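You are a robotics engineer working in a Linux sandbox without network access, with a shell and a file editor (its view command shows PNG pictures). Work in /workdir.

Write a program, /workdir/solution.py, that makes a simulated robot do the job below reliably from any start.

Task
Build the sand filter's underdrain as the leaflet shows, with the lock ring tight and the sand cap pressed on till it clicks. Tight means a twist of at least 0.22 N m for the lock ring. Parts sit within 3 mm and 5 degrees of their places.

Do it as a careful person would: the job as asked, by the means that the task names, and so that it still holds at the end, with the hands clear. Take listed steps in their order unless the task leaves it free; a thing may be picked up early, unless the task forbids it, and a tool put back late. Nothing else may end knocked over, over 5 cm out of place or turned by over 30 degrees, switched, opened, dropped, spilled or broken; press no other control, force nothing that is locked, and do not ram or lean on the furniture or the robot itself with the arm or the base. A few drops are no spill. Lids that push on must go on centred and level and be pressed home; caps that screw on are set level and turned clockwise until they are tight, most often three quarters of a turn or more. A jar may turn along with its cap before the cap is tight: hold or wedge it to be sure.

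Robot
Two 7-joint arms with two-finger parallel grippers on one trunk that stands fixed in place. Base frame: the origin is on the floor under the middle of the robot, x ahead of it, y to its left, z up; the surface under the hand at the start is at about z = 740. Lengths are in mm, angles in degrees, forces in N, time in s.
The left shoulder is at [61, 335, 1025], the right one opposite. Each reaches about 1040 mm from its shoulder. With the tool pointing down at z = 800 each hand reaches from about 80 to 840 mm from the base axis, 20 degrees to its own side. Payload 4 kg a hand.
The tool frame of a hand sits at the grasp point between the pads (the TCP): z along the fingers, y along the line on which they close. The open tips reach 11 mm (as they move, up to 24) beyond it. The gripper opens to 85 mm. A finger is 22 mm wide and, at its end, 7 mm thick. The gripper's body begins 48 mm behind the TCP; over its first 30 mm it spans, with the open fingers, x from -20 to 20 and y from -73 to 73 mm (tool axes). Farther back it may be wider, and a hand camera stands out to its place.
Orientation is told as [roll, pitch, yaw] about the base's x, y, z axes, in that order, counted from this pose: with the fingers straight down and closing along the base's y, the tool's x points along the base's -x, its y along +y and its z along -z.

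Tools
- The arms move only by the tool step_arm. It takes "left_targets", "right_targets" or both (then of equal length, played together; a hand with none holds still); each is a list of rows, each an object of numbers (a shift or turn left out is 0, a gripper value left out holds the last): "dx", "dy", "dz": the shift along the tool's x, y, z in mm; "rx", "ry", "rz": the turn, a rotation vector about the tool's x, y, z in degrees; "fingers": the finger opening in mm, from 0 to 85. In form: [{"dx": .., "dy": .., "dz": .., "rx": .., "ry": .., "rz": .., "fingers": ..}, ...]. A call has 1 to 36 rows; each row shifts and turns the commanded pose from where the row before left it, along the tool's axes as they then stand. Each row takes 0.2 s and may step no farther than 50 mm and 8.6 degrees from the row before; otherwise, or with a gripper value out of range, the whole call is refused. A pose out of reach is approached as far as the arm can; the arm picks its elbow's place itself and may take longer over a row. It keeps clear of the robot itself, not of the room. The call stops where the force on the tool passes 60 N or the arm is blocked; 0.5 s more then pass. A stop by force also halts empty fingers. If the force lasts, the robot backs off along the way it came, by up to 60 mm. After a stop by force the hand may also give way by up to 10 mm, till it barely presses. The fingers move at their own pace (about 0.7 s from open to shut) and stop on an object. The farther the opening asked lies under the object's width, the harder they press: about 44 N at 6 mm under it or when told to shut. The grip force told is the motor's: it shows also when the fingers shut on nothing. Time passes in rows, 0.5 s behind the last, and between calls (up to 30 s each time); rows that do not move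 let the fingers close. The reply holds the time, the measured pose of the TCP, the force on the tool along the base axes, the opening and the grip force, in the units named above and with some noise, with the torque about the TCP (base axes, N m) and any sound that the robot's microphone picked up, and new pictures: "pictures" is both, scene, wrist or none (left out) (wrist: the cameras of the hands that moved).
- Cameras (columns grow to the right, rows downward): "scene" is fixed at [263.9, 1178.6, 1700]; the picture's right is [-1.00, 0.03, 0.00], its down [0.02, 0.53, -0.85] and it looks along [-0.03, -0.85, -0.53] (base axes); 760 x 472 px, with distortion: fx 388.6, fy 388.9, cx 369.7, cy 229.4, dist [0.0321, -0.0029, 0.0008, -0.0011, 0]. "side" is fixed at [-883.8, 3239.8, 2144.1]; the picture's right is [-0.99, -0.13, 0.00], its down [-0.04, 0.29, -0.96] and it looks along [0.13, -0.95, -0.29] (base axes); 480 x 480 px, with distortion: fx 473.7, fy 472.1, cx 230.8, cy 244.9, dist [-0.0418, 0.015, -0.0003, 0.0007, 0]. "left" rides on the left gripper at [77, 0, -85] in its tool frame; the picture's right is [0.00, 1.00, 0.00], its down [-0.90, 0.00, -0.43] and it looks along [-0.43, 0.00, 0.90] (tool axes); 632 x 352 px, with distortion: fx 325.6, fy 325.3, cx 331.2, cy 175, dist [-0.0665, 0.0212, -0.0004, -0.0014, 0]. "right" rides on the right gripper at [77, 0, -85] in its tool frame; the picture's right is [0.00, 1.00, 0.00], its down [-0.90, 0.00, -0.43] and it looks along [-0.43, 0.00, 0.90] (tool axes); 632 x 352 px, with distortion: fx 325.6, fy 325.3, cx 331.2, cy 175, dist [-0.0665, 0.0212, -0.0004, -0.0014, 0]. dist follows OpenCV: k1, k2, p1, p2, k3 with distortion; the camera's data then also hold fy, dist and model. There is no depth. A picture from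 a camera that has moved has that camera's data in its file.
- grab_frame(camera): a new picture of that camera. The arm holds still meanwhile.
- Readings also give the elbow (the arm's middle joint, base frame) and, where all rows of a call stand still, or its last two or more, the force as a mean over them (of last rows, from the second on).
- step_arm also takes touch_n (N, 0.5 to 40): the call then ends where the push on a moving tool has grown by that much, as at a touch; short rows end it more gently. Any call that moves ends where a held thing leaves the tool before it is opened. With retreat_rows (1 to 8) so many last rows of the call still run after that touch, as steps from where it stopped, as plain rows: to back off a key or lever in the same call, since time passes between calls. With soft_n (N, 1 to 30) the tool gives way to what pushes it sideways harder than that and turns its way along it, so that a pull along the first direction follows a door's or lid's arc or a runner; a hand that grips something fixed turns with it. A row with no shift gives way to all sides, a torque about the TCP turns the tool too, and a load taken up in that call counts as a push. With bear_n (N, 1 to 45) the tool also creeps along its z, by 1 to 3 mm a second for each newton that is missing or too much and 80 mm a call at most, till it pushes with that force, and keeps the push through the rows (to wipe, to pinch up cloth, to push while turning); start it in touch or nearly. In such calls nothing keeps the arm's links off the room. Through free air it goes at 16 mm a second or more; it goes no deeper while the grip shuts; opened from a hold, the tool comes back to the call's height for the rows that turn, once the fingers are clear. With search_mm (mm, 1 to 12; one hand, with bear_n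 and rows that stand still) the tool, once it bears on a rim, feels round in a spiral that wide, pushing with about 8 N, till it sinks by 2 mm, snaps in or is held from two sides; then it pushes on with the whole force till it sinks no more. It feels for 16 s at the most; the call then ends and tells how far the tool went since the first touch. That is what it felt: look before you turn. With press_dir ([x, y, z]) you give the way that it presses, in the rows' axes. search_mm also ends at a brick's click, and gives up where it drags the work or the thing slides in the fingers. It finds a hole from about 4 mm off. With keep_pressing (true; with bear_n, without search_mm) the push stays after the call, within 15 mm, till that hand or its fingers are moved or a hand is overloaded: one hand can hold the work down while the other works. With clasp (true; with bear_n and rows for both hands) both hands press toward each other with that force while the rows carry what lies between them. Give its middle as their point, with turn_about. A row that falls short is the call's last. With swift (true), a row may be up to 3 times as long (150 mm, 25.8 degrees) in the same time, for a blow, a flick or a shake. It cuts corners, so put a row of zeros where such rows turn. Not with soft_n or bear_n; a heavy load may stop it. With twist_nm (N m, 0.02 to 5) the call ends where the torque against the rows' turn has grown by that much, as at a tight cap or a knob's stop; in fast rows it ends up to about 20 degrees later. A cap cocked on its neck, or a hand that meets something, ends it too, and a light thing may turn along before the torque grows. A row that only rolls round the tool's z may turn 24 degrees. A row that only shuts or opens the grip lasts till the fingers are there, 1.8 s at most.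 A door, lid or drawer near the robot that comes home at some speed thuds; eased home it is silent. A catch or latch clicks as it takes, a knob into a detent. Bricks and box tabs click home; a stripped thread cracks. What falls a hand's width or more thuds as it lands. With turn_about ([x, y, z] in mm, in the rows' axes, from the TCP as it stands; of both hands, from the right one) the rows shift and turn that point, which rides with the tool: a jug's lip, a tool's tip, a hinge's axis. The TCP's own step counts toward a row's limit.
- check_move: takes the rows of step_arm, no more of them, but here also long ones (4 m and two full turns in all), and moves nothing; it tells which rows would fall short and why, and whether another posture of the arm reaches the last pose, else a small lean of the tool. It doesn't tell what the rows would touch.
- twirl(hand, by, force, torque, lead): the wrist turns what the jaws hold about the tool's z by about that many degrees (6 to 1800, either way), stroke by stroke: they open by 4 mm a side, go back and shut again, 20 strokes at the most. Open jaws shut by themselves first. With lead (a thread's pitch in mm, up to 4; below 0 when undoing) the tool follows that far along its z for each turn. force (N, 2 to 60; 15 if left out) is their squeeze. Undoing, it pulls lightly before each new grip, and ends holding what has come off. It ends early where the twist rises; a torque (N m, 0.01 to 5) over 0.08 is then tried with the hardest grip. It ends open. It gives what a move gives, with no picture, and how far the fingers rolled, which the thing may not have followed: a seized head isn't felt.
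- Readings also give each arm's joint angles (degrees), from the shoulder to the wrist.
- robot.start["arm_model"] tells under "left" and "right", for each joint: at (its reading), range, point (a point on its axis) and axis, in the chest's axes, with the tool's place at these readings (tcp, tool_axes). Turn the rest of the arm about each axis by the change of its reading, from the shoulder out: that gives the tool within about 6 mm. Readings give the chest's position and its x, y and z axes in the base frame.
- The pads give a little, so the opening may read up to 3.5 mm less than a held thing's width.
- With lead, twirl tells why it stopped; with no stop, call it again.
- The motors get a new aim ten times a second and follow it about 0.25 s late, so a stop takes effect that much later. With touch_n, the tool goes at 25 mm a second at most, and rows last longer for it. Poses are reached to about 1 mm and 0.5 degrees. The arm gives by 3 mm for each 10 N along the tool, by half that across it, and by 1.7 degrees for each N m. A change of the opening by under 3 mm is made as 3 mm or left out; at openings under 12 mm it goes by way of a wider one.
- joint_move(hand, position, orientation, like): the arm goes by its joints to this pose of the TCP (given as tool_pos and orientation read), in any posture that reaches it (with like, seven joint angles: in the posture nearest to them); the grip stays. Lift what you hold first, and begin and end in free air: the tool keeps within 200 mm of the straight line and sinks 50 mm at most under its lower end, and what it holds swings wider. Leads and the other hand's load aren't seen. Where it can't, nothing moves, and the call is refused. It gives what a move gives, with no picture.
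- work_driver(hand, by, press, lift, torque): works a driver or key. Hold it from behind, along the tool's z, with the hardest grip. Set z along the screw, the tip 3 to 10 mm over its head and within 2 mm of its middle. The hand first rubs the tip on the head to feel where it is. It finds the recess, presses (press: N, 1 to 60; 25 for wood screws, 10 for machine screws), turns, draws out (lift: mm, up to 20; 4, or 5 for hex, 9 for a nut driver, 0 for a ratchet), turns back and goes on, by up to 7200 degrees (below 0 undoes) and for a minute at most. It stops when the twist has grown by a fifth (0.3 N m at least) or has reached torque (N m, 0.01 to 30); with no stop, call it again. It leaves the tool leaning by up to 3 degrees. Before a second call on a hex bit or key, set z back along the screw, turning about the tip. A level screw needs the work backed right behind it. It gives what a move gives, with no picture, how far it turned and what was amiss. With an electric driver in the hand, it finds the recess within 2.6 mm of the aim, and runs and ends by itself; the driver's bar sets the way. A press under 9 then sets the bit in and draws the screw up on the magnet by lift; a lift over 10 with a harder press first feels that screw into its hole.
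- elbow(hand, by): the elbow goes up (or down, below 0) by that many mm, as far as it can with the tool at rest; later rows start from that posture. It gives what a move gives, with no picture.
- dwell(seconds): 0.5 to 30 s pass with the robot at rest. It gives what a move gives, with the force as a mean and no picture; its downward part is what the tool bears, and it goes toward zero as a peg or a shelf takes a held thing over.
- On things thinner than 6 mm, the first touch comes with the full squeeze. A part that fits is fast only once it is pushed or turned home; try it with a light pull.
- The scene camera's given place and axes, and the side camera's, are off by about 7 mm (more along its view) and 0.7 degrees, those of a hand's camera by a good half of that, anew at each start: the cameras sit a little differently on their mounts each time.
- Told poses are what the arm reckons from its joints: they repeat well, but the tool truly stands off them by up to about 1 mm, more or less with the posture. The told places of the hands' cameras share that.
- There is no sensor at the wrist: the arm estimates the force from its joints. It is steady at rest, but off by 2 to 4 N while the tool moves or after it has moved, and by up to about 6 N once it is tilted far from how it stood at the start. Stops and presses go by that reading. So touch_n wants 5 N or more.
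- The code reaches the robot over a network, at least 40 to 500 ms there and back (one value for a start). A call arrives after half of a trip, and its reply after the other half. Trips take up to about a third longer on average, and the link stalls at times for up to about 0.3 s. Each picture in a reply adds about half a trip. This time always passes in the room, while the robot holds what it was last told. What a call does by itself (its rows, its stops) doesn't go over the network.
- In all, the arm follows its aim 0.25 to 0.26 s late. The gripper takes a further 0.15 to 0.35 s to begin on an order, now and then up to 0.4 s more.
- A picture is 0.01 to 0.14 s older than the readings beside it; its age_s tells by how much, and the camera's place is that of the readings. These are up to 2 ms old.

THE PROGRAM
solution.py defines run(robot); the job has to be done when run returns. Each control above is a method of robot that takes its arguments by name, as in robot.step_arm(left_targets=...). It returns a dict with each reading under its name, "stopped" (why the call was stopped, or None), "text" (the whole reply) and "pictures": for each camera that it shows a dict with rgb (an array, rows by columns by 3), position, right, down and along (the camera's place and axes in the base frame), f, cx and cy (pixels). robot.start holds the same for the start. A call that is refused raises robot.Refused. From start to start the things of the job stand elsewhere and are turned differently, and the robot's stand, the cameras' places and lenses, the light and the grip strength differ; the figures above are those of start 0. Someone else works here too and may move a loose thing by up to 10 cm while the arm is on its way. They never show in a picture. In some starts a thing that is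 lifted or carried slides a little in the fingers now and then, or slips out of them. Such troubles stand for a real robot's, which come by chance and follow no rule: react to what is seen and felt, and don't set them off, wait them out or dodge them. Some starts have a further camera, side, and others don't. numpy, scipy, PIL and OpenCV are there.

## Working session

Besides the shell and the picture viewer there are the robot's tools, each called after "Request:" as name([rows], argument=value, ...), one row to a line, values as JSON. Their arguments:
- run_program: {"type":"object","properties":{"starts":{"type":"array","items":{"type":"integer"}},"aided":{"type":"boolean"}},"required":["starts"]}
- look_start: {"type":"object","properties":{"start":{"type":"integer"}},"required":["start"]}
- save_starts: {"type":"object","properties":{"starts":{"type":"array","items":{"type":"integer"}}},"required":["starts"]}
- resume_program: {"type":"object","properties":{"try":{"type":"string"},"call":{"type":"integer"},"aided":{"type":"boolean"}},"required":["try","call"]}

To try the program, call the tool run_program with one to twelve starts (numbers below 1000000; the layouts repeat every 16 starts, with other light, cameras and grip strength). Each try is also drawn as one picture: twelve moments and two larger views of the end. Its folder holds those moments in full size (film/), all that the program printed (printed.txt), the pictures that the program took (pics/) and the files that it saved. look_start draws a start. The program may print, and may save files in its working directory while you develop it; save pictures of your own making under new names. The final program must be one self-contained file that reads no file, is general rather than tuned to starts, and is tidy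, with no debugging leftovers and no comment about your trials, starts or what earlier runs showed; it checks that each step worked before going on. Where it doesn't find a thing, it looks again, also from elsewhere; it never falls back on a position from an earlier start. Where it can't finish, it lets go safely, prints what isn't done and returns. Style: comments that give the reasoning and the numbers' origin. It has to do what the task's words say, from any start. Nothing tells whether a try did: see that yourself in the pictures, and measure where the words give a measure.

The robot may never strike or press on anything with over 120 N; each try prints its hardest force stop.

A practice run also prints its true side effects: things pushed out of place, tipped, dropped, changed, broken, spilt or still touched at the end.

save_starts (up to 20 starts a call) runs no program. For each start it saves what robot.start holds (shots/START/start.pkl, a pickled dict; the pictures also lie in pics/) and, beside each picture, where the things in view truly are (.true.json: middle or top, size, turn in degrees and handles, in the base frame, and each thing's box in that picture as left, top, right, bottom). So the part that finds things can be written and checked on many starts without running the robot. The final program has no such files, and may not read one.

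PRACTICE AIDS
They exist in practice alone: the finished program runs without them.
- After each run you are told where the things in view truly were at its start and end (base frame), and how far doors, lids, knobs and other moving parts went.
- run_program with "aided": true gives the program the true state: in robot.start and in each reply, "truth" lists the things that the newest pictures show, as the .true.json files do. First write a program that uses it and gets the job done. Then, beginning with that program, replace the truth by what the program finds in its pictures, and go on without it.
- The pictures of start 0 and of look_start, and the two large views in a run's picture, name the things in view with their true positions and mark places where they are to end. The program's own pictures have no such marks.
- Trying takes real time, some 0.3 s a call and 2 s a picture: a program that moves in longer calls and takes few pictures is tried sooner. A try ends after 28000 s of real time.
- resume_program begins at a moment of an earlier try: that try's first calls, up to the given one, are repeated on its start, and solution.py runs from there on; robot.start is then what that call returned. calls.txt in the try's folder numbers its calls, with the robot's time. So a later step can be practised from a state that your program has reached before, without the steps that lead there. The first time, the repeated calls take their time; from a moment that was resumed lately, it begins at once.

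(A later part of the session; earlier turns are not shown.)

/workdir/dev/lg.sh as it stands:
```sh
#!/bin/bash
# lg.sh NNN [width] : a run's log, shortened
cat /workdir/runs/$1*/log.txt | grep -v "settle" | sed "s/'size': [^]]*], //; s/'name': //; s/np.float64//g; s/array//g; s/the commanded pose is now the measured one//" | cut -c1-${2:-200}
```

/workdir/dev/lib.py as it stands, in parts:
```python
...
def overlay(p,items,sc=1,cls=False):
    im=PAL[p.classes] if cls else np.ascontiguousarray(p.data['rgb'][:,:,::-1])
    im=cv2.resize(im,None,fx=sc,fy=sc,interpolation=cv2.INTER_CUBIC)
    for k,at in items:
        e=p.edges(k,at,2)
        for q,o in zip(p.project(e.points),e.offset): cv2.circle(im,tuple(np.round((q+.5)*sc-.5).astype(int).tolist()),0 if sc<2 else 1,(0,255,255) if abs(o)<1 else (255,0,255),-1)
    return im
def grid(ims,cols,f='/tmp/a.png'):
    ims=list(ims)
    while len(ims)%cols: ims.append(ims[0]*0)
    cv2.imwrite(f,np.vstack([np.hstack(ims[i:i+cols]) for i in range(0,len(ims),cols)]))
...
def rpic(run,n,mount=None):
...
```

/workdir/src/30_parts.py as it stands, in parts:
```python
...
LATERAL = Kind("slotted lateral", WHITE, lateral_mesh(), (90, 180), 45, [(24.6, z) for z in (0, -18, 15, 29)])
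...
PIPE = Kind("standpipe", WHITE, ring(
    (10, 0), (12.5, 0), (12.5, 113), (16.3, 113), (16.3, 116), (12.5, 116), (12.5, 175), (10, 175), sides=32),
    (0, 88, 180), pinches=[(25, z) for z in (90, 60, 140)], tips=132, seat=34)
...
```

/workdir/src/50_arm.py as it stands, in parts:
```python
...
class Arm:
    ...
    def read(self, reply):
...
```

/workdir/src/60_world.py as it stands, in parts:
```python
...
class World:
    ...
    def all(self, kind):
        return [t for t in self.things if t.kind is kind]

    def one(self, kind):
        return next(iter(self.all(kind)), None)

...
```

```bash
cd /workdir; dev/lg.sh 028_start4 220 | grep -v TRUE | grep -v "pic " | awk '/PICK sealing/{c=1} c' | head -150
```

```text
[459] PICK sealing ring [ 548.34 -175.57  743.99] right cost 0.7 rpy [  0.  -0. 165.] twist 34.88
[466]    at grasp 0.9 0.76 shift [-0.42  0.57  0.11] [-0.02 -0.83 -0.  ] in tool [-0.06 18.4  26.29] q [19.5, 47.7, 0.7, 89.8, -0.8, 42.6, -33.3]
[467]    closed 10.3 21.6 [1.3 0.8 1. ]
[470]    grip [ 0.06 19.1  26.29] free 0.96 0.56 [-0.93 -0.02  0.49] [-0.01 -0.51  0.  ] 10.3
[470]    refit hub cover 0.89 0.82 [542.5    0.13 764.54] moved [-0.2   0.15  0.  ] -0.0
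[470]    refit spigot's mouth 1.0 1.0 [542.1    0.04 740.24] moved [-0.4  -0.09  0.  ] -0.0
[483]    pressed seal 29.9 of 30.5 [-0.9  1.3  2.4]
[485]    seated 0.93 0.85 [ 0.23  0.05 -0.52] 2.4
[485] STATE s17 calls 290
[485] PICK lock ring [ 458.25 -180.48  748.24] right cost 0.13 rpy [   0.   -0. -165.] twist 6.27
[491]    at grasp 0.91 1.0 shift [-0.55  0.14  0.6 ] [ 0.02 -0.96  0.  ] in tool [ 0.14 -0.27 23.66] q [17.4, 40.3, -4.4, 110.1, 5.9, 29.9, -10.9]
[492]    closed 55.2 21.2 [1.3 1.7 0. ]
[498]    grip [ 0.    0.   23.96] free 0.95 0.81 [ 0.03 -0.02 -0.21] [ 0.01 -0.52 -0.  ] 55.2
[498]    refit hub cover 0.89 0.55 [542.26  -0.69 764.54] moved [ 0.16 -0.73  0.  ] -0.0
[498]    refit spigot's mouth 1.0 1.0 [542.28  -0.51 740.24] moved [0.01 0.18 0.  ] -0.0
[504]    lowered [-0.35 -0.33 -8.69] height 55.31 seat 46 [-1.1  1.3  1.6]
[509]    seated 0.94 0.84 [ 0.07 -0.08  0.67] 0.7
[509] STATE s18 calls 308
[513]    refit lock ring 0.94 0.84 [542.43  -0.36 794.24] moved [0.15 0.16 0.  ] -0.0
[513]    laterals 3 -13.67 [([2.7, 3.7]), ([2.6, 3.5]), ([1.2, 1.5])]
[517] WEDGE -8.67 [-18.45 118.77  32.12] [26.82953448495141, 13.952459516237097, 163.34333889229657] 65.28
[534]    stroke 665.4 29.9 0.03 [543.2  -0.6 815.4] None
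[547]    stroke 435.3 66.1 0.12 [543.5  -0.4 810.9] None
[558]    stroke 203.6 66.9 0.1 [543.7  -0.4 810.9] None
[569]    stroke 24.7 117.4 0.09 [543.2  -0.6 808.8] None
[570]    twist 23.7 0.07 -0.03
[571]    twist 21.7 0.09 -0.02
[571]    twist 20.4 0.11 0.01
[572]    twist 19.6 0.07 -0.05
[573]    twist 17.8 0.09 0.03
[574]    twist 16.7 0.12 0.01
[574]    twist 15.7 0.1 -0.05
[575]    twist 14.7 0.11 -0.07
[576]    twist 13.7 0.08 -0.11
[577]    twist 11.5 0.13 -0.04
[577]    twist 10.7 0.13 -0.04
[578]    twist 9.5 0.12 -0.1
[579]    twist 8.7 0.13 -0.12
[580]    twist 7.5 0.14 -0.08
[580]    twist 6.7 0.15 -0.11
[581]    twist 5.6 0.11 -0.15
[582]    twist 5.0 0.07 -0.17
[582]    twist 2.8 0.1 -0.09
[583]    twist 2.0 0.07 -0.07
[584]    twist -0.2 0.1 0.02
[585]    twist -1.2 0.1 0.02
[586]    twist -2.2 0.09 0.01
[586]    twist -3.2 0.09 -0.01
[587]    twist -4.2 0.08 -0.04
[588]    twist -5.2 0.1 0.0
[588]    twist -6.1 0.1 -0.09
[589]    twist -7.1 0.11 -0.06
[590]    twist -8.1 0.11 -0.07
[591]    twist -9.1 0.1 -0.02
[592]    twist -10.1 0.09 0.01
[592]    twist -11.1 0.14 -0.01
[593]    twist -12.1 0.12 0.08
[594]    twist -13.1 0.09 0.06
[594]    twist -14.1 0.09 0.08
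[595]    twist -15.1 0.11 -0.01
[596]    twist -16.0 0.09 0.08
[597]    twist -16.9 0.13 0.03
[597]    twist -17.9 0.11 0.02
[598]    twist -18.8 0.14 0.06
[599]    twist -19.7 0.2 0.12
[600]    twist -21.0 0.18 0.06
[600]    twist -21.6 0.24 0.15
[601]    twist -22.7 0.29 0.21
[602]    twist -23.4 0.35 0.27
[613]    refit lock ring 0.97 0.81 [541.77   1.31 786.24] moved [-0.03  1.21  0.  ] -0.0
[613]    laterals 3 -36.21 [([1.3, 1.8]), ([1. , 1.7]), ([1.4, 1.7])]
[613] STATE s19 calls 387
[613] PICK standpipe [ 829.26 -246.93  827.74] right cost 32.16 rpy [  0.  16. 180.] twist 7.81
[621]    at grasp 0.88 1.0 shift [ 0.3  -0.17 -0.22] [0.01 0.09 0.19] in tool [-41.91   0.57 152.2 ] q [17.1, 65.2, 45.0, 32.4, -41.5, 74.7, 5.4]
[622]    closed 24.9 21.4 [-0.8  0.3  1.9]
[628]    grip [-41.94   0.   152.3 ] free 0.59 0.6 [0.21 0.65 0.19] [-0.11  0.68 -0.03] 24.9
[628]    refit lock ring 0.96 0.92 [538.69  12.28 786.24] moved [-3.08 10.98  0.  ] -0.0
[633]    lowered [ -0.66  -0.76 -10.44] height 53.56 seat 34 [ 0.6  2.3 -0.3]
[638]    lowered [ 0.8   1.1  -7.44] height 56.56 seat 34 [ 0.   1.9 -0.1]
[642]    lowered [ 0.48 -0.11 -7.84] height 56.16 seat 34 [0.3 2.3 0.3]
[646]    lowered [-0.62 -0.63 -8.44] height 55.56 seat 34 [0.4 0.5 0. ]
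[650]    grip [-40.73   0.   152.77] free 0.71 0.6 [-0.07 -0.46  9.37] [ 0.01 -0.81  0.01] 24.4
[650]    refit lock ring 0.95 0.93 [551.91  27.38 786.24] moved [13.23 15.09  0.  ] -0.0
[650] SETBACK the hub has been moved
[650] STATE s20 calls 417
[652]    spot [ 500.   -180.    740.24] pitch 16.03 of 16.03 spin 0 gap 35
[656]    set down 6.6 [ 500.99 -181.09  758.58] wanted [ 500.   -180.    740.24] tilt 0.3
[658] PICK standpipe [519.59 -72.19 755.72] right cost 79.04 rpy [ -0. -28.  77.] twist 51.88
[669]    at grasp 0.61 0.81 shift [-0.9  -0.05 -0.25] [ 0.   -0.8   0.12] in tool [-120.92   -1.09   83.17] q [32.5, 50.4, 40.3, 114.5, -85.3, 58.5, -36.9]
[671]    closed 24.9 21.5 [-0.1  1.4 -1.5]
[672] RELOCATE
[672]    spot [ 560.   -200.    740.24] pitch 60.18 of 60.18 spin 30 gap 35
[679]    grip [-121.53    0.     82.9 ] free 0.46 0.65 [ 0.32  0.11 -1.39] [-0.04  0.04 -0.08] 24.9
[679] SETBACK the standpipe isn't in the fingers as it was taken
[679] STATE s21 calls 433
[681]    spot [ 560.   -200.    740.24] pitch 60.18 of 60.18 spin 0 gap 35
[684]    set down 32.2 [ 560.53 -200.87  733.41] wanted [ 560.   -200.    740.24] tilt 0.35
[687]    follow right {} [ 536.  -120.9  897.5] F [ 1.2 -1.3  2.1] open 39.6 heard: thud
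[700]    locate standpipe [([ 537.18, -125.12,  760.24])] [(0.64), (0.86), (0.85), (0.66), (0.71)]
[700]    located [ 529.7  -101.69  765.17] tilt 98.15 yaw -72.04 low 0.19
[700] STATE s22 calls 446
[700] PICK standpipe [ 529.7  -101.69  765.17] right cost 89.0 rpy [ -0. -38. 108.] twist 42.75
[715]    at grasp 0.79 1.0 shift [ 0.75 -0.02 -1.04] [-0.   -0.48  0.04] in tool [-121.54   -0.14   82.65] q [14.1, 58.7, 27.0, 85.9, -61.1, 74.5, -30.8]
[716]    closed 24.9 19.9 [0.9 1.  0.9]
[717] RELOCATE
[717]    spot [ 560.   -200.    740.24] pitch 60.28 of 60.28 spin 0 gap 35
[722]    grip [-121.68    0.     82.94] free 0.89 0.68 [-0.65 -0.07  1.37] [ 0.05 -0.31  0.09] 24.9
[725]    set down 28.8 [ 559.36 -200.16  736.68] wanted [ 560.   -200.    740.24] tilt 0.2
[728] STATE s23 calls 459
[741]    locate standpipe [] [(0.91)]
[741]    located [ 559.24 -198.28  827.74] tilt 0.0 yaw -0.0 low 0.0
[741] STATE s24 calls 465
[741] PICK standpipe [ 559.24 -198.28  827.74] right cost 0.01 rpy [   0.   -0. -165.] twist 0.36
[748]    at grasp 0.9 1.0 shift [-0.28 -0.13 -0.29] [ 0.04 -0.1   0.  ] in tool [ -0.15   0.47 156.16] q [33.8, 38.2, 32.7, 85.8, -22.4, 62.5, 18.7]
[750]    closed 24.9 19.9 [1.1 1.8 0.4]
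[752]    grip [ -0.05   0.   156.36] free 0.86 0.66 [0.64 0.22 0.93] [-0.   -0.42  0.  ] 24.9
[752]    refit lock ring 0.98 0.85 [551.72  27.07 786.24] moved [-0.19 -0.31  0.  ] -0.0
[758]    lowered [ -0.98   0.59 -30.92] height 33.08 seat 34 [0.9 1.8 2.2]
[760]    seated 0.8 0.81 [ 0.13 -0.77  0.01] 0.01
[760] STATE s25 calls 479
[764] PICK diffuser basket [682.51 138.16 756.17] left cost 6.05 rpy [  0.  -0. 165.] twist -2.54
[772]    at grasp 0.92 1.0 shift [ 0.85 -0.12 -0.43] [-0.   -0.68  0.  ] in tool [ 0.84  0.58 36.13] q [13.9, 61.5, -7.8, 55.6, 7.8, 63.3, -6.3]
[774]    closed 57.2 20.9 [ 0.4 -2.1  2.6]
[778]    grip [ 0.96  0.   36.23] free 0.95 0.77 [-0.21  0.24  0.1 ] [-0.   -0.16  0.  ] 57.2
[778]    pipe 0.63 0.87 [-1.78 -3.14 34.02] [  1.72   2.82 174.97]
[783]    lowered [-0.61 -0.39 -0.35] height 208.62 seat 149 [ 0.3 -3.4  4.4]
[788]    lowered [  0.47  -1.85 -59.85] height 149.11 seat 149 [ 2.3 -3.6  2.8]
[791]    seated 0.92 0.84 [-1.22  1.27  0.87] 2.3
[791] STATE s26 calls 498
[795] PICK diffuser shield [ 788.66 -354.1   746.24] right cost 22.03 rpy [  0.   8. 180.] twist -1.67
[802]    at grasp 0.78 0.84 shift [-0.46  0.07  0.49] [ 0.   -1.43  0.  ] in tool [-7.19 -0.54 28.84] q [9.0, 71.1, 38.8, 41.4, -40.2, 68.1, 17.2]
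[804]    closed 34.8 20.7 [-0.9  0.1  1.6]
[805] RELOCATE
[805]    spot [ 740.   -360.    740.24] pitch 8.1 of 8.1 spin 0 gap 35
[806]    grip [-7.23  0.   29.13] free 0.76 0.62 [ 0.14  0.08 -0.17] [-0.01  0.27  0.  ] 34.8
[809]    set down 24.1 [ 740.79 -359.61  740.43] wanted [ 740.   -360.    740.24] tilt 0.27
[812] STATE s27 calls 511
[812] PICK diffuser shield [ 740.63 -359.86  746.24] right cost 0.04 rpy [  0.  -0. 180.] twist -2.08
[817]    at grasp 0.75 0.86 shift [-0.6   0.04  0.79] [ 0.02 -1.57  0.  ] in tool [ 0.12 -0.43 28.66] q [8.0, 68.9, 33.8, 44.9, -32.8, 72.9, 16.3]
[818]    closed 34.8 21.8 [-0.5  3.2  1.5]
[822]    grip [-0.08  0.   29.06] free 0.9 0.67 [ 0.28  0.11 -0.55] [-0.    0.46 -0.  ] 34.8
[822]    pipe 0.96 0.63 [-0.34 -1.17 34.  ] [  0.39   0.39 175.  ]
[829]    lowered [  0.22   0.32 -27.45] height 181.55 seat 181 [0.2 0.9 0.8]
[831]    seated 0.7 0.86 [-0.24 -0.36  1.8 ] 0.52
[834]    seated 0.71 0.84 [ 0.84 -0.91  2.74] 1.22
[834] STATE s28 calls 529
[834] PICK sand cap [731.91 -67.72 751.64] right cost 16.15 rpy [   0.    8. -165.] twist 7.6
[841]    at grasp 0.98 1.0 shift [-0.43 -0.09  0.13] [-0.    0.89  0.  ] in tool [-6.39  0.52 27.54] q [31.2, 68.6, 30.0, 44.8, -30.1, 64.0, 5.9]
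[842]    closed 32.8 21.8 [-0.2  0.7  0.9]
[843] RELOCATE
```

View /workdir/runs/028_start4/film.png

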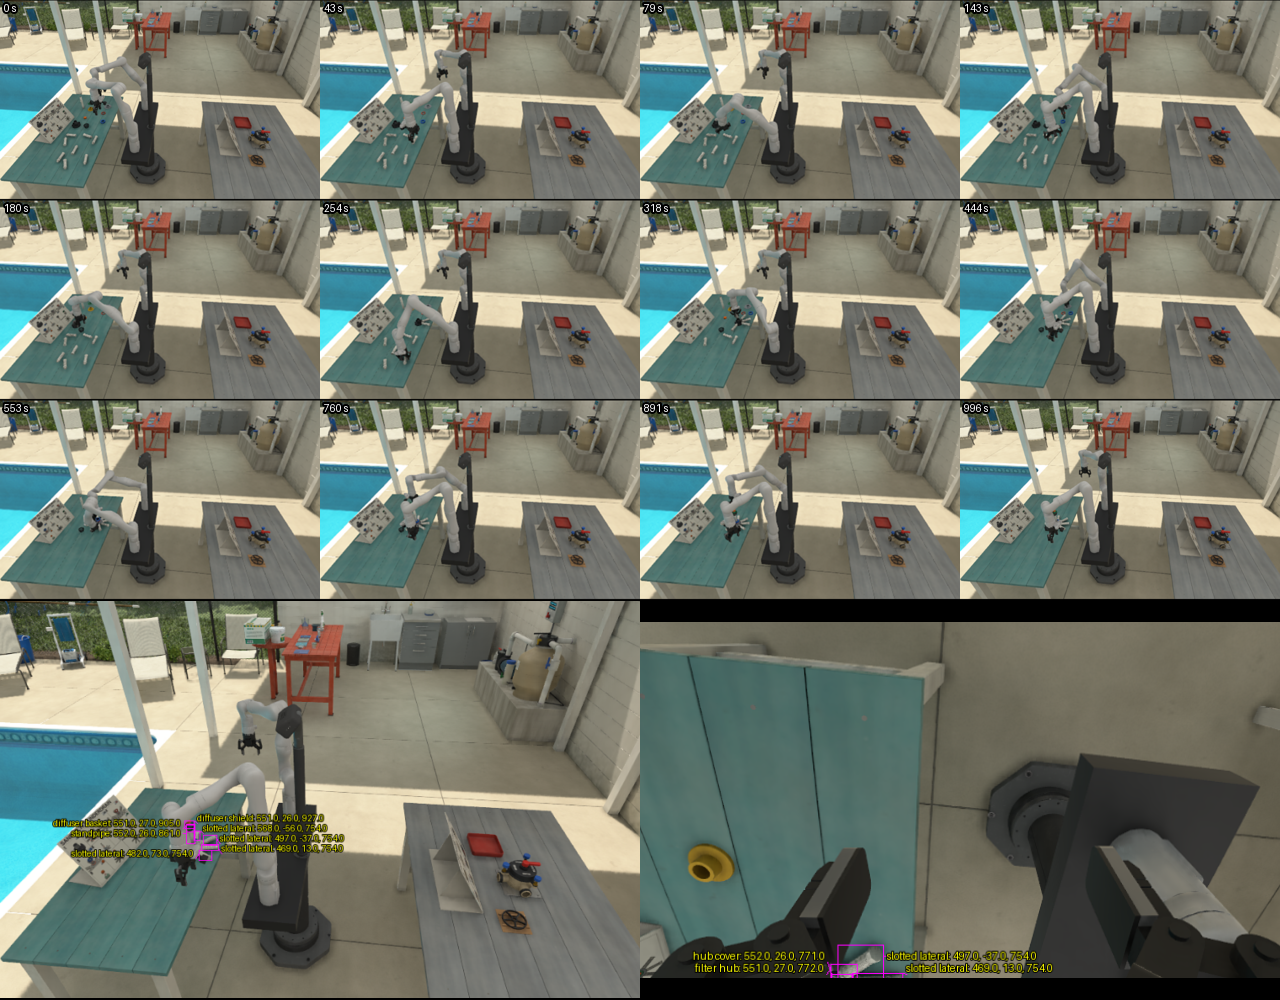

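```bash
cd /workdir && export OMP_NUM_THREADS=1 OPENBLAS_NUM_THREADS=1; dev/lg.sh 028_start4 220 | grep -v TRUE | awk '/PICK standpipe/{c=1} c' | grep "pic \|PICK\|SETB\|laterals\|refit" | head -80
```

```text
[613] PICK standpipe [ 829.26 -246.93  827.74] right cost 32.16 rpy [  0.  16. 180.] twist 7.81
[617]   pic 89 right [ 790.6 -247.1  959.8]
[621]   pic 90 right [ 827.6 -246.9  898.1]
[628]   pic 91 right [511.  -16.5 982.7]
[628]    refit lock ring 0.96 0.92 [538.69  12.28 786.24] moved [-3.08 10.98  0.  ] -0.0
[650]   pic 92 right [532.5 -22.1 984.5]
[650]    refit lock ring 0.95 0.93 [551.91  27.38 786.24] moved [13.23 15.09  0.  ] -0.0
[650] SETBACK the hub has been moved
[658]   pic 93 right [ 492.8 -222.9  988.4]
[658] PICK standpipe [519.59 -72.19 755.72] right cost 79.04 rpy [ -0. -28.  77.] twist 51.88
[664]   pic 94 right [ 502.8 -143.9  839.5]
[669]   pic 95 right [ 503.7 -137.9  768.4]
[679]   pic 96 right [ 556.  -189.8  911.2]
[679] SETBACK the standpipe isn't in the fingers as it was taken
[687]   pic 97 right [ 536.  -120.9  897.5]
[692]   pic 98 right [ 556.6 -251.8 1029.7]
[696]   pic 99 right [ 609.3 -187.2 1029.4]
[700]   pic 100 right [ 531.4 -159.3 1029.9]
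[700] PICK standpipe [ 529.7  -101.69  765.17] right cost 89.0 rpy [ -0. -38. 108.] twist 42.75
[711]   pic 101 right [ 556.  -185.1  835.2]
[715]   pic 102 right [ 547.1 -158.2  768.7]
[722]   pic 103 right [ 557.  -189.2  911.6]
[728]   pic 104 right [ 534.5 -120.4  901.5]
[733]   pic 105 right [ 536.  -243.6 1030.1]
[737]   pic 106 right [ 609.1 -205.3 1029.7]
[741]   pic 107 right [ 548.5 -149.6 1030.6]
[741] PICK standpipe [ 559.24 -198.28  827.74] right cost 0.01 rpy [   0.   -0. -165.] twist 0.36
[744]   pic 108 right [ 540.  -203.4  966.6]
[748]   pic 109 right [ 559.7 -198.7  896.4]
[752]   pic 110 right [524.4   6.  982.3]
[752]    refit lock ring 0.98 0.85 [551.72  27.07 786.24] moved [-0.19 -0.31  0.  ] -0.0
[760]   pic 111 right [535.2  12.5 999.8]
[764] PICK diffuser basket [682.51 138.16 756.17] left cost 6.05 rpy [  0.  -0. 165.] twist -2.54
[769]   pic 112 left [663.1 144.5 846.6]
[772]   pic 113 left [680.3 139.7 776.3]
[778]   pic 114 left [ 511.9   51.5 1007.9]
[791]   pic 115 left [534.   39.7 995.4]
[795] PICK diffuser shield [ 788.66 -354.1   746.24] right cost 22.03 rpy [  0.   8. 180.] twist -1.67
[799]   pic 116 right [ 761.8 -353.5  835.4]
[802]   pic 117 right [ 792.1 -354.5  769.8]
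[806]   pic 118 right [ 743.3 -360.6  794.2]
[812]   pic 119 right [ 713.8 -359.4  836.5]
[812] PICK diffuser shield [ 740.63 -359.86  746.24] right cost 0.04 rpy [  0.  -0. 180.] twist -2.08
[813]   pic 120 right [ 720.2 -360.7  838.2]
[817]   pic 121 right [ 740.5 -360.1  768.9]
[822]   pic 122 right [ 517.1   -2.4 1000.9]
[831]   pic 123 right [ 536.3   13.8 1019.4]
[834]   pic 124 right [ 534.8   36.5 1020.1]
[834] PICK sand cap [731.91 -67.72 751.64] right cost 16.15 rpy [   0.    8. -165.] twist 7.6
[837]   pic 125 right [705.5 -75.2 833.9]
[841]   pic 126 right [733.9 -66.7 768.4]
[845]   pic 127 right [ 702.8 -100.8  794. ]
[850]   pic 128 right [673.6 -93.1 833.9]
[850] PICK sand cap [ 700.18 -100.78  751.64] right cost 0.1 rpy [   0.   -0. -165.] twist 5.13
[852]   pic 129 right [ 681.6 -105.8  837.5]
[856]   pic 130 right [700.  -99.9 766.9]
[862]   pic 131 right [521.    8.9 998.3]
[868]   pic 132 right [ 535.7   16.7 1035. ]
[880]   pic 133 right [ 534.2   16.4 1034.8]
[883]   pic 134 right [ 556.1  -18.5 1020.2]
[887]   pic 135 right [ 579.    46.9 1020. ]
[891]   pic 136 right [ 510.3   45.1 1020.6]
[891]    refit lock ring 0.97 0.71 [551.67  26.31 786.24] moved [-0.04 -0.76  0.  ] -0.0
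[891]    laterals 1 -36.44 [([3.3, 4.5])]
[900] SETBACK only 1 laterals are seen in their places
[902]   pic 137 right [446.8  10.6 822.1]
[904]   pic 138 right [ 511.1   43.6 1021.1]
[908]   pic 139 right [ 579.6   46.8 1019.8]
[912]   pic 140 right [ 556.3  -17.7 1020.2]
[912]    refit lock ring 0.96 0.72 [551.76  26.29 786.24] moved [ 0.09 -0.02  0.  ] -0.0
[912]    laterals 2 -37.03 [([ 2. , -2.9]), ([1.5, 2.3])]
[912] SETBACK only 2 laterals are seen in their places
[914]   pic 141 right [ 556.5  -17.9 1019.8]
[915]   pic 142 right [ 556.5  -17.9 1019.8]
[919]   pic 143 right [ 580.2   45.9 1020.5]
[923]   pic 144 right [ 511.1   45.  1020.4]
[923]    refit lock ring 0.97 0.71 [551.67  26.25 786.24] moved [-0.09 -0.04  0.  ] -0.0
[923]    laterals 2 -37.32 [([ 1.1, -1.4]), ([1.9, 2.5])]
[923] SETBACK only 2 laterals are seen in their places
[926]   pic 145 right [ 511.1   45.1 1020.5]
```

```bash
cd /workdir && export OMP_NUM_THREADS=1 OPENBLAS_NUM_THREADS=1; cat > /tmp/t1.py <<'EOF'
exec(open('/workdir/dev/lib.py').read())
R='028_start4'
ims=[]
for n in (90,91,92,93,96,110):
    p,w=rpic(R,n); t=w.one(PIPE)
    ims.append(overlay(p,[(PIPE,t.pose)]))
for n in (134,135):
    p,w=rpic(R,n)
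    ims.append(overlay(p,[(LATERAL,t.pose) for t in w.all(LATERAL)]))
grid(ims,2)
EOF
python3 /tmp/t1.py
```

```text
(no output)
```

View /tmp/a.png

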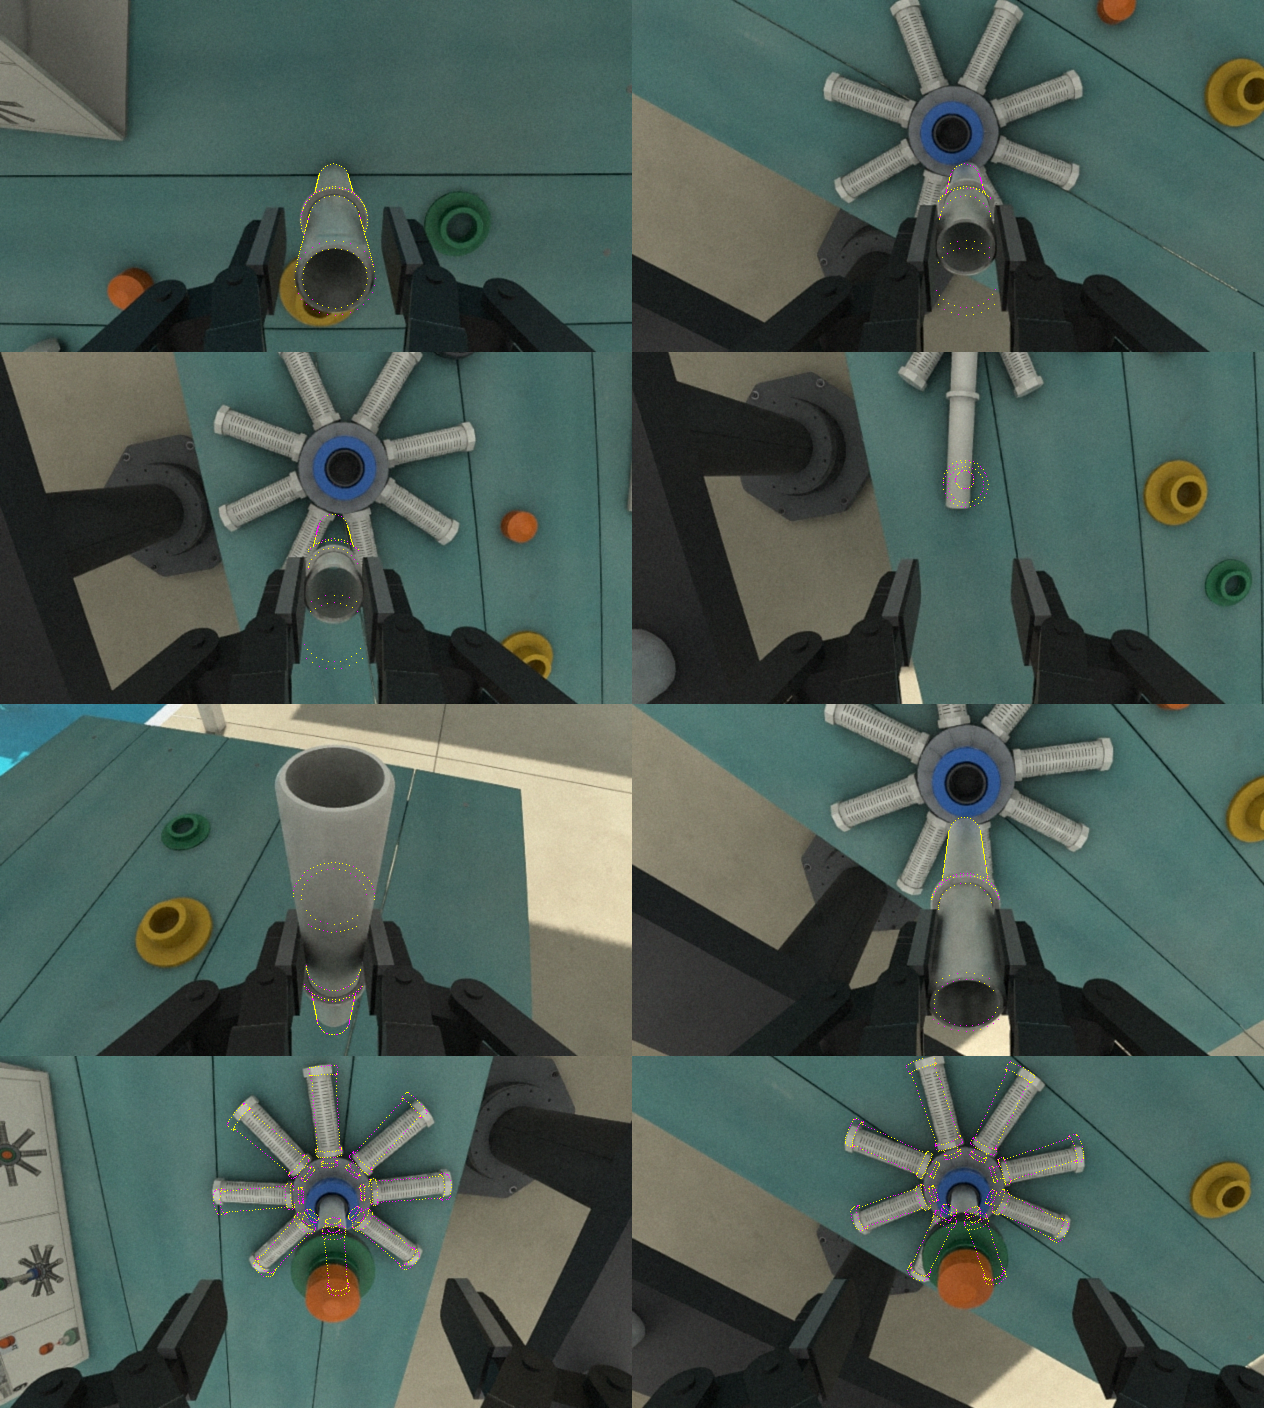

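```bash
cd /workdir && for r in 028_start6 028_start7; do echo == $r; dev/lg.sh $r 200 | grep "stroke\|twist [-0-9.]* [-0-9.]* [-0-9.]*$" | awk '{printf "%s %s %s %s %s | ", $2,$3,$4,$5,($2=="stroke"?"\n":"")} END{print ""}'; dev/lg.sh $r 200 | grep "laterals\|seated\|pressed\|lowered\|SETB\|follow\|press \| pipe \|grip .*free 0.[0-7]" | cut -c1-170; done
```

```text
== 028_start6
stroke 657.4 26.3 0.01 
 | stroke 419.7 57.1 -0.03 
 | stroke 177.7 57.9 0.01 
 | stroke 25.1 149.8 0.0 
 | twist 23.0 0.02 0.03  | twist 21.0 0.02 0.04  | twist 18.9 0.02 0.01  | twist 17.0 0.05 -0.03  | twist 15.2 0.03 -0.04  | twist 13.0 0.02 -0.02  | twist 11.1 0.0 -0.05  | twist 9.2 0.01 -0.01  | twist 7.3 0.01 -0.01  | twist 5.3 -0.01 -0.09  | twist 3.0 -0.01 0.03  | twist 1.4 0.01 0.02  | twist -0.9 0.0 0.01  | twist -2.8 0.03 0.05  | twist -4.7 0.01 0.05  | twist -6.6 0.02 0.06  | twist -8.9 -0.02 0.02  | twist -10.8 0.03 0.03  | twist -12.8 0.03 0.03  | twist -14.8 0.05 0.05  | twist -16.9 0.06 0.16  | twist -18.5 0.1 0.18  | twist -19.5 0.12 0.27  | twist -20.7 0.25 0.28  | twist -21.4 0.24 0.32  | twist -22.3 0.27 0.43  | twist -23.3 0.33 0.48  | 
[137]      pipe holder [ 630.47 -285.05  753.09] tilt 0.0 yaw 0.0 doubt 0.0
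[176]    grip [ 0.05 -0.   59.41] free 0.72 0.72 [ 0.17  0.16 -0.06] [ 0.1   0.1  -0.09] 33.5
[212]    seated 0.81 0.98 [-0.    0.12 -0.21] 0.54
[237]    seated 0.83 0.97 [-0.   -0.14 -0.48] 0.04
[260]    seated 0.79 0.98 [-0.   -0.35 -0.13] 0.02
[279]    seated 0.81 0.98 [ 0.   -0.35  0.02] 0.24
[305]    seated 0.86 0.98 [-0.    0.24 -0.25] 0.02
[327]    seated 0.86 0.98 [0.   0.56 0.63] 0.29
[356]    seated 0.76 0.97 [0.   0.08 1.71] 0.07
[414]    seated 0.78 1.0 [0.   0.09 0.57] 0.28
[433]    grip [ 0.42  0.   27.91] free 0.77 0.75 [ 0.25 -0.48 -0.58] [ 0.01  0.02 -0.  ] 52.0
[442]    lowered [ -1.09  -0.05 -38.92] height 25.08 seat 24.3 [ 1.1 -0.4  0.7]
[445]    seated 0.88 0.82 [-0.67 -0.53  0.82] 1.36
[470]    pressed seal 30.6 of 30.5 [ 0.4 -1.4  0.8]
[472]    seated 0.98 0.69 [-0.17 -0.64 -0.61] 3.5
[489]    lowered [-0.33  0.64 -2.09] height 61.91 seat 46 [ 0.7 -0.5  0.6]
[494]    lowered [-0.09  0.04 -8.69] height 55.31 seat 46 [ 1.  -0.1  0.2]
[499]    seated 0.91 0.87 [ 0.72 -1.89  0.2 ] 0.74
[504]    laterals 4 -9.36 [([4.1, 6. ]), ([4. , 5.4]), ([3.7, 4.8]), ([3.2, 4.4])]
[594]    laterals 4 -31.43 [([1.8, 2.2]), ([1.3, 1.8]), ([1.1, 1.5]), ([1.5, 1.9])]
[607]    grip [ -0.74   0.   156.91] free 0.77 0.66 [-0.09 -0.18  0.02] [0.07 0.03 0.  ] 24.8
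[612]    lowered [ -0.78   0.34 -30.22] height 33.78 seat 34 [ 1.8  0.2 -0.4]
[615]    seated 0.84 0.83 [1.44 1.79 0.34] 0.61
[626]    pipe 0.71 0.92 [ 1.51  1.28 34.  ] [ -1.22  -0.94 174.99]
[634]    lowered [  1.4   -0.62 -60.59] height 148.39 seat 149 [1.3 0.2 0.4]
[637]    seated 0.88 0.84 [-1.2  -1.26  0.5 ] 2.88
[650]    pipe 0.97 0.64 [ 1.68  1.67 34.  ] [ -1.48  -1.11 174.99]
[656]    lowered [ -0.22  -0.3  -28.25] height 180.74 seat 181 [1.7 0.3 1. ]
[659]    seated 0.71 0.81 [-0.54  0.03 -0.66] 2.15
[676]    pipe 0.98 0.33 [ 1.8   1.73 34.01] [ -1.6   -1.21 174.99]
[680]    lowered [  0.46   0.59 -11.39] height 197.6 seat 197.5 [ 0.8 -1.4  1.4]
[683]    seated 0.98 1.0 [ 0.42 -0.28  1.92] 1.32
[689]    press 15 220.32 [ 0.2 -0.9 14.5] []
[692]    follow right {'bear_n': 25} [493.6 110.1 983.9] F [-0.9 -1.3 25.7] open 0.0 heard: snap
[692]    press 25 219.42 [-0.9 -1.3 25.7] ['heard: snap']
[693]    seated 1.0 1.0 [0.54 0.24 1.14] 1.44
[705]    laterals 8 -31.18 [([1.5, 2.1]), ([1.5, 2.1]), ([1.5, 1.9]), ([1.8, 1.5]), ([1.6, 1.3]), ([1.1, 1.3]), ([0.9, 1.6]), ([1.1, 1.7])]
== 028_start7
stroke 648.8 19.9 0.0 
 | stroke 418.3 62.8 -0.02 
 | stroke 181.0 62.1 -0.02 
 | stroke 24.8 140.5 -0.05 
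 | twist 23.0 -0.05 -0.09  | twist 20.8 -0.05 -0.11  | twist 18.8 -0.03 -0.1  | twist 16.8 -0.04 -0.11  | twist 14.8 -0.05 -0.06  | twist 12.9 -0.04 -0.03  | twist 10.8 -0.03 -0.04  | twist 8.8 -0.04 -0.09  | twist 6.8 -0.03 -0.11  | twist 4.9 -0.04 -0.11  | twist 2.9 -0.02 -0.08  | twist 1.0 -0.05 -0.08  | twist -1.0 -0.08 -0.01  | twist -3.0 -0.07 -0.03  | twist -5.1 -0.06 -0.07  | twist -7.0 -0.07 -0.06  | twist -8.8 -0.07 -0.06  | twist -10.8 -0.05 -0.01  | twist -13.1 -0.04 0.0  | twist -14.8 -0.07 -0.01  | twist -16.9 -0.04 0.05  | twist -18.8 0.0 0.05  | twist -20.8 0.06 0.07  | twist -22.5 0.08 0.15  | twist -23.6 0.17 0.21  | twist -24.6 0.19 0.23  | twist -25.5 0.27 0.28  | twist -26.3 0.29 0.27  | twist -27.0 0.33 0.31  | 
[144]      pipe holder [ 629.72 -335.43  752.81] tilt 0.0 yaw 0.0 doubt 0.0
[193]    seated 0.84 1.0 [0.   0.67 0.73] 0.31
[219]    seated 0.83 1.0 [0.   0.1  0.75] 0.14
[246]    seated 0.8 0.99 [ 0.   -0.15  0.87] 0.05
[269]    seated 0.85 0.98 [0.   1.55 0.08] 0.23
[295]    seated 0.83 0.98 [ 0.   -0.23  1.24] 0.23
[322]    seated 0.84 0.99 [ 0.   -0.23  0.1 ] 0.15
[367]    seated 0.85 0.99 [ 0.   -0.25  1.03] 0.29
[397]    seated 0.82 0.97 [-0.   -0.65 -0.74] 0.09
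[418]    lowered [  0.38  -0.42 -39.07] height 24.93 seat 24.3 [-0.9 -0.2  1.4]
[420]    seated 0.93 0.8 [0.04 0.53 0.35] 0.7
[449]    pressed seal 14.2 of 30.5 [-0.2 -1.   0.7]
[456]    pressed seal 30.3 of 30.5 [-1.8 -0.6  3.1]
[458]    seated 0.5 0.78 [-0.34 -0.75 -1.92] 0.89
[461]    seated 0.3 0.69 [-0.46  0.11 -2.75] 3.65
[464]    seated 0.88 0.7 [-0.17 -2.88 -0.06] 7.22
[487]    lowered [ 0.64  0.25 -3.34] height 60.66 seat 46 [ 1.3 -2.2  0. ]
[493]    lowered [-0.01  0.67 -1.34] height 62.66 seat 46 [ 1.6 -0.8 -0.1]
[496]    lowered [-0.01 -0.54 -4.04] height 59.96 seat 46 [ 0.6 -1.8  0.3]
[500]    lowered [-0.77 -0.2  -0.34] height 63.66 seat 46 [ 0.8 -2.   0.8]
[510]    lowered [-1.1   0.99 -8.92] height 55.08 seat 46 [ 0.6 -1.9  0.2]
[516]    seated 0.89 0.83 [ 1.32 -0.53  0.01] 0.85
[522]    laterals 4 -10.92 [([0.3, 0.2]), ([2.9, 3.5]), ([1.1, 1.4]), ([0.3, 0.5])]
[620]    laterals 5 -34.38 [([1.7, 2. ]), ([1.5, 1.9]), ([1.5, 1.9]), ([1.7, 2.2]), ([1.8, 2.3])]
[643]    lowered [  0.01  -0.11 -31.82] height 32.18 seat 34 [ 1.3 -1.1  1.1]
[646]    seated 0.94 0.81 [-0.77  0.4  -0.87] 0.23
[659]    pipe 0.81 0.93 [-1.78  0.97 34.  ] [  1.39  -1.14 174.99]
[668]    lowered [ -0.52   0.47 -60.15] height 148.84 seat 149 [ 0.6 -1.7  1.4]
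[671]    seated 0.88 0.91 [-0.22 -0.55  0.19] 2.07
[685]    pipe 0.99 0.64 [-1.72  0.44 34.  ] [  0.53  -0.29 175.  ]
[693]    lowered [ -1.37   0.27 -28.3 ] height 180.7 seat 181 [ 0.4 -1.8  2.1]
[696]    seated 0.83 0.83 [0.64 0.45 0.11] 1.2
[710]    pipe 1.0 0.34 [-1.83  0.37 34.  ] [  0.47  -0.09 175.  ]
[714]    lowered [ -0.61   0.29 -11.31] height 197.69 seat 197.5 [ 0.8 -1.7  6.6]
[717]    seated 0.99 1.0 [ 0.32 -0.06  0.83] 0.64
[724]    press 15 220.2 [ 1.6 -1.1 15.9] []
[726]    follow right {'bear_n': 25} [448.8 120.2 983.5] F [-0.1 -3.  25.4] open 0.0 heard: snap
[726]    press 25 219.3 [-0.1 -3.  25.4] ['heard: snap']
[727]    seated 0.99 1.0 [0.27 0.06 0.09] 0.52
[740]    laterals 8 -33.74 [([1.5, 1.7]), ([0.6, 0.7]), ([0.3, 0.4]), ([0.5, 0.2]), ([0.5, 0.7]), ([1.4, 1.8]), ([2.1, 2.3]), ([1.9, 2.5])]
```

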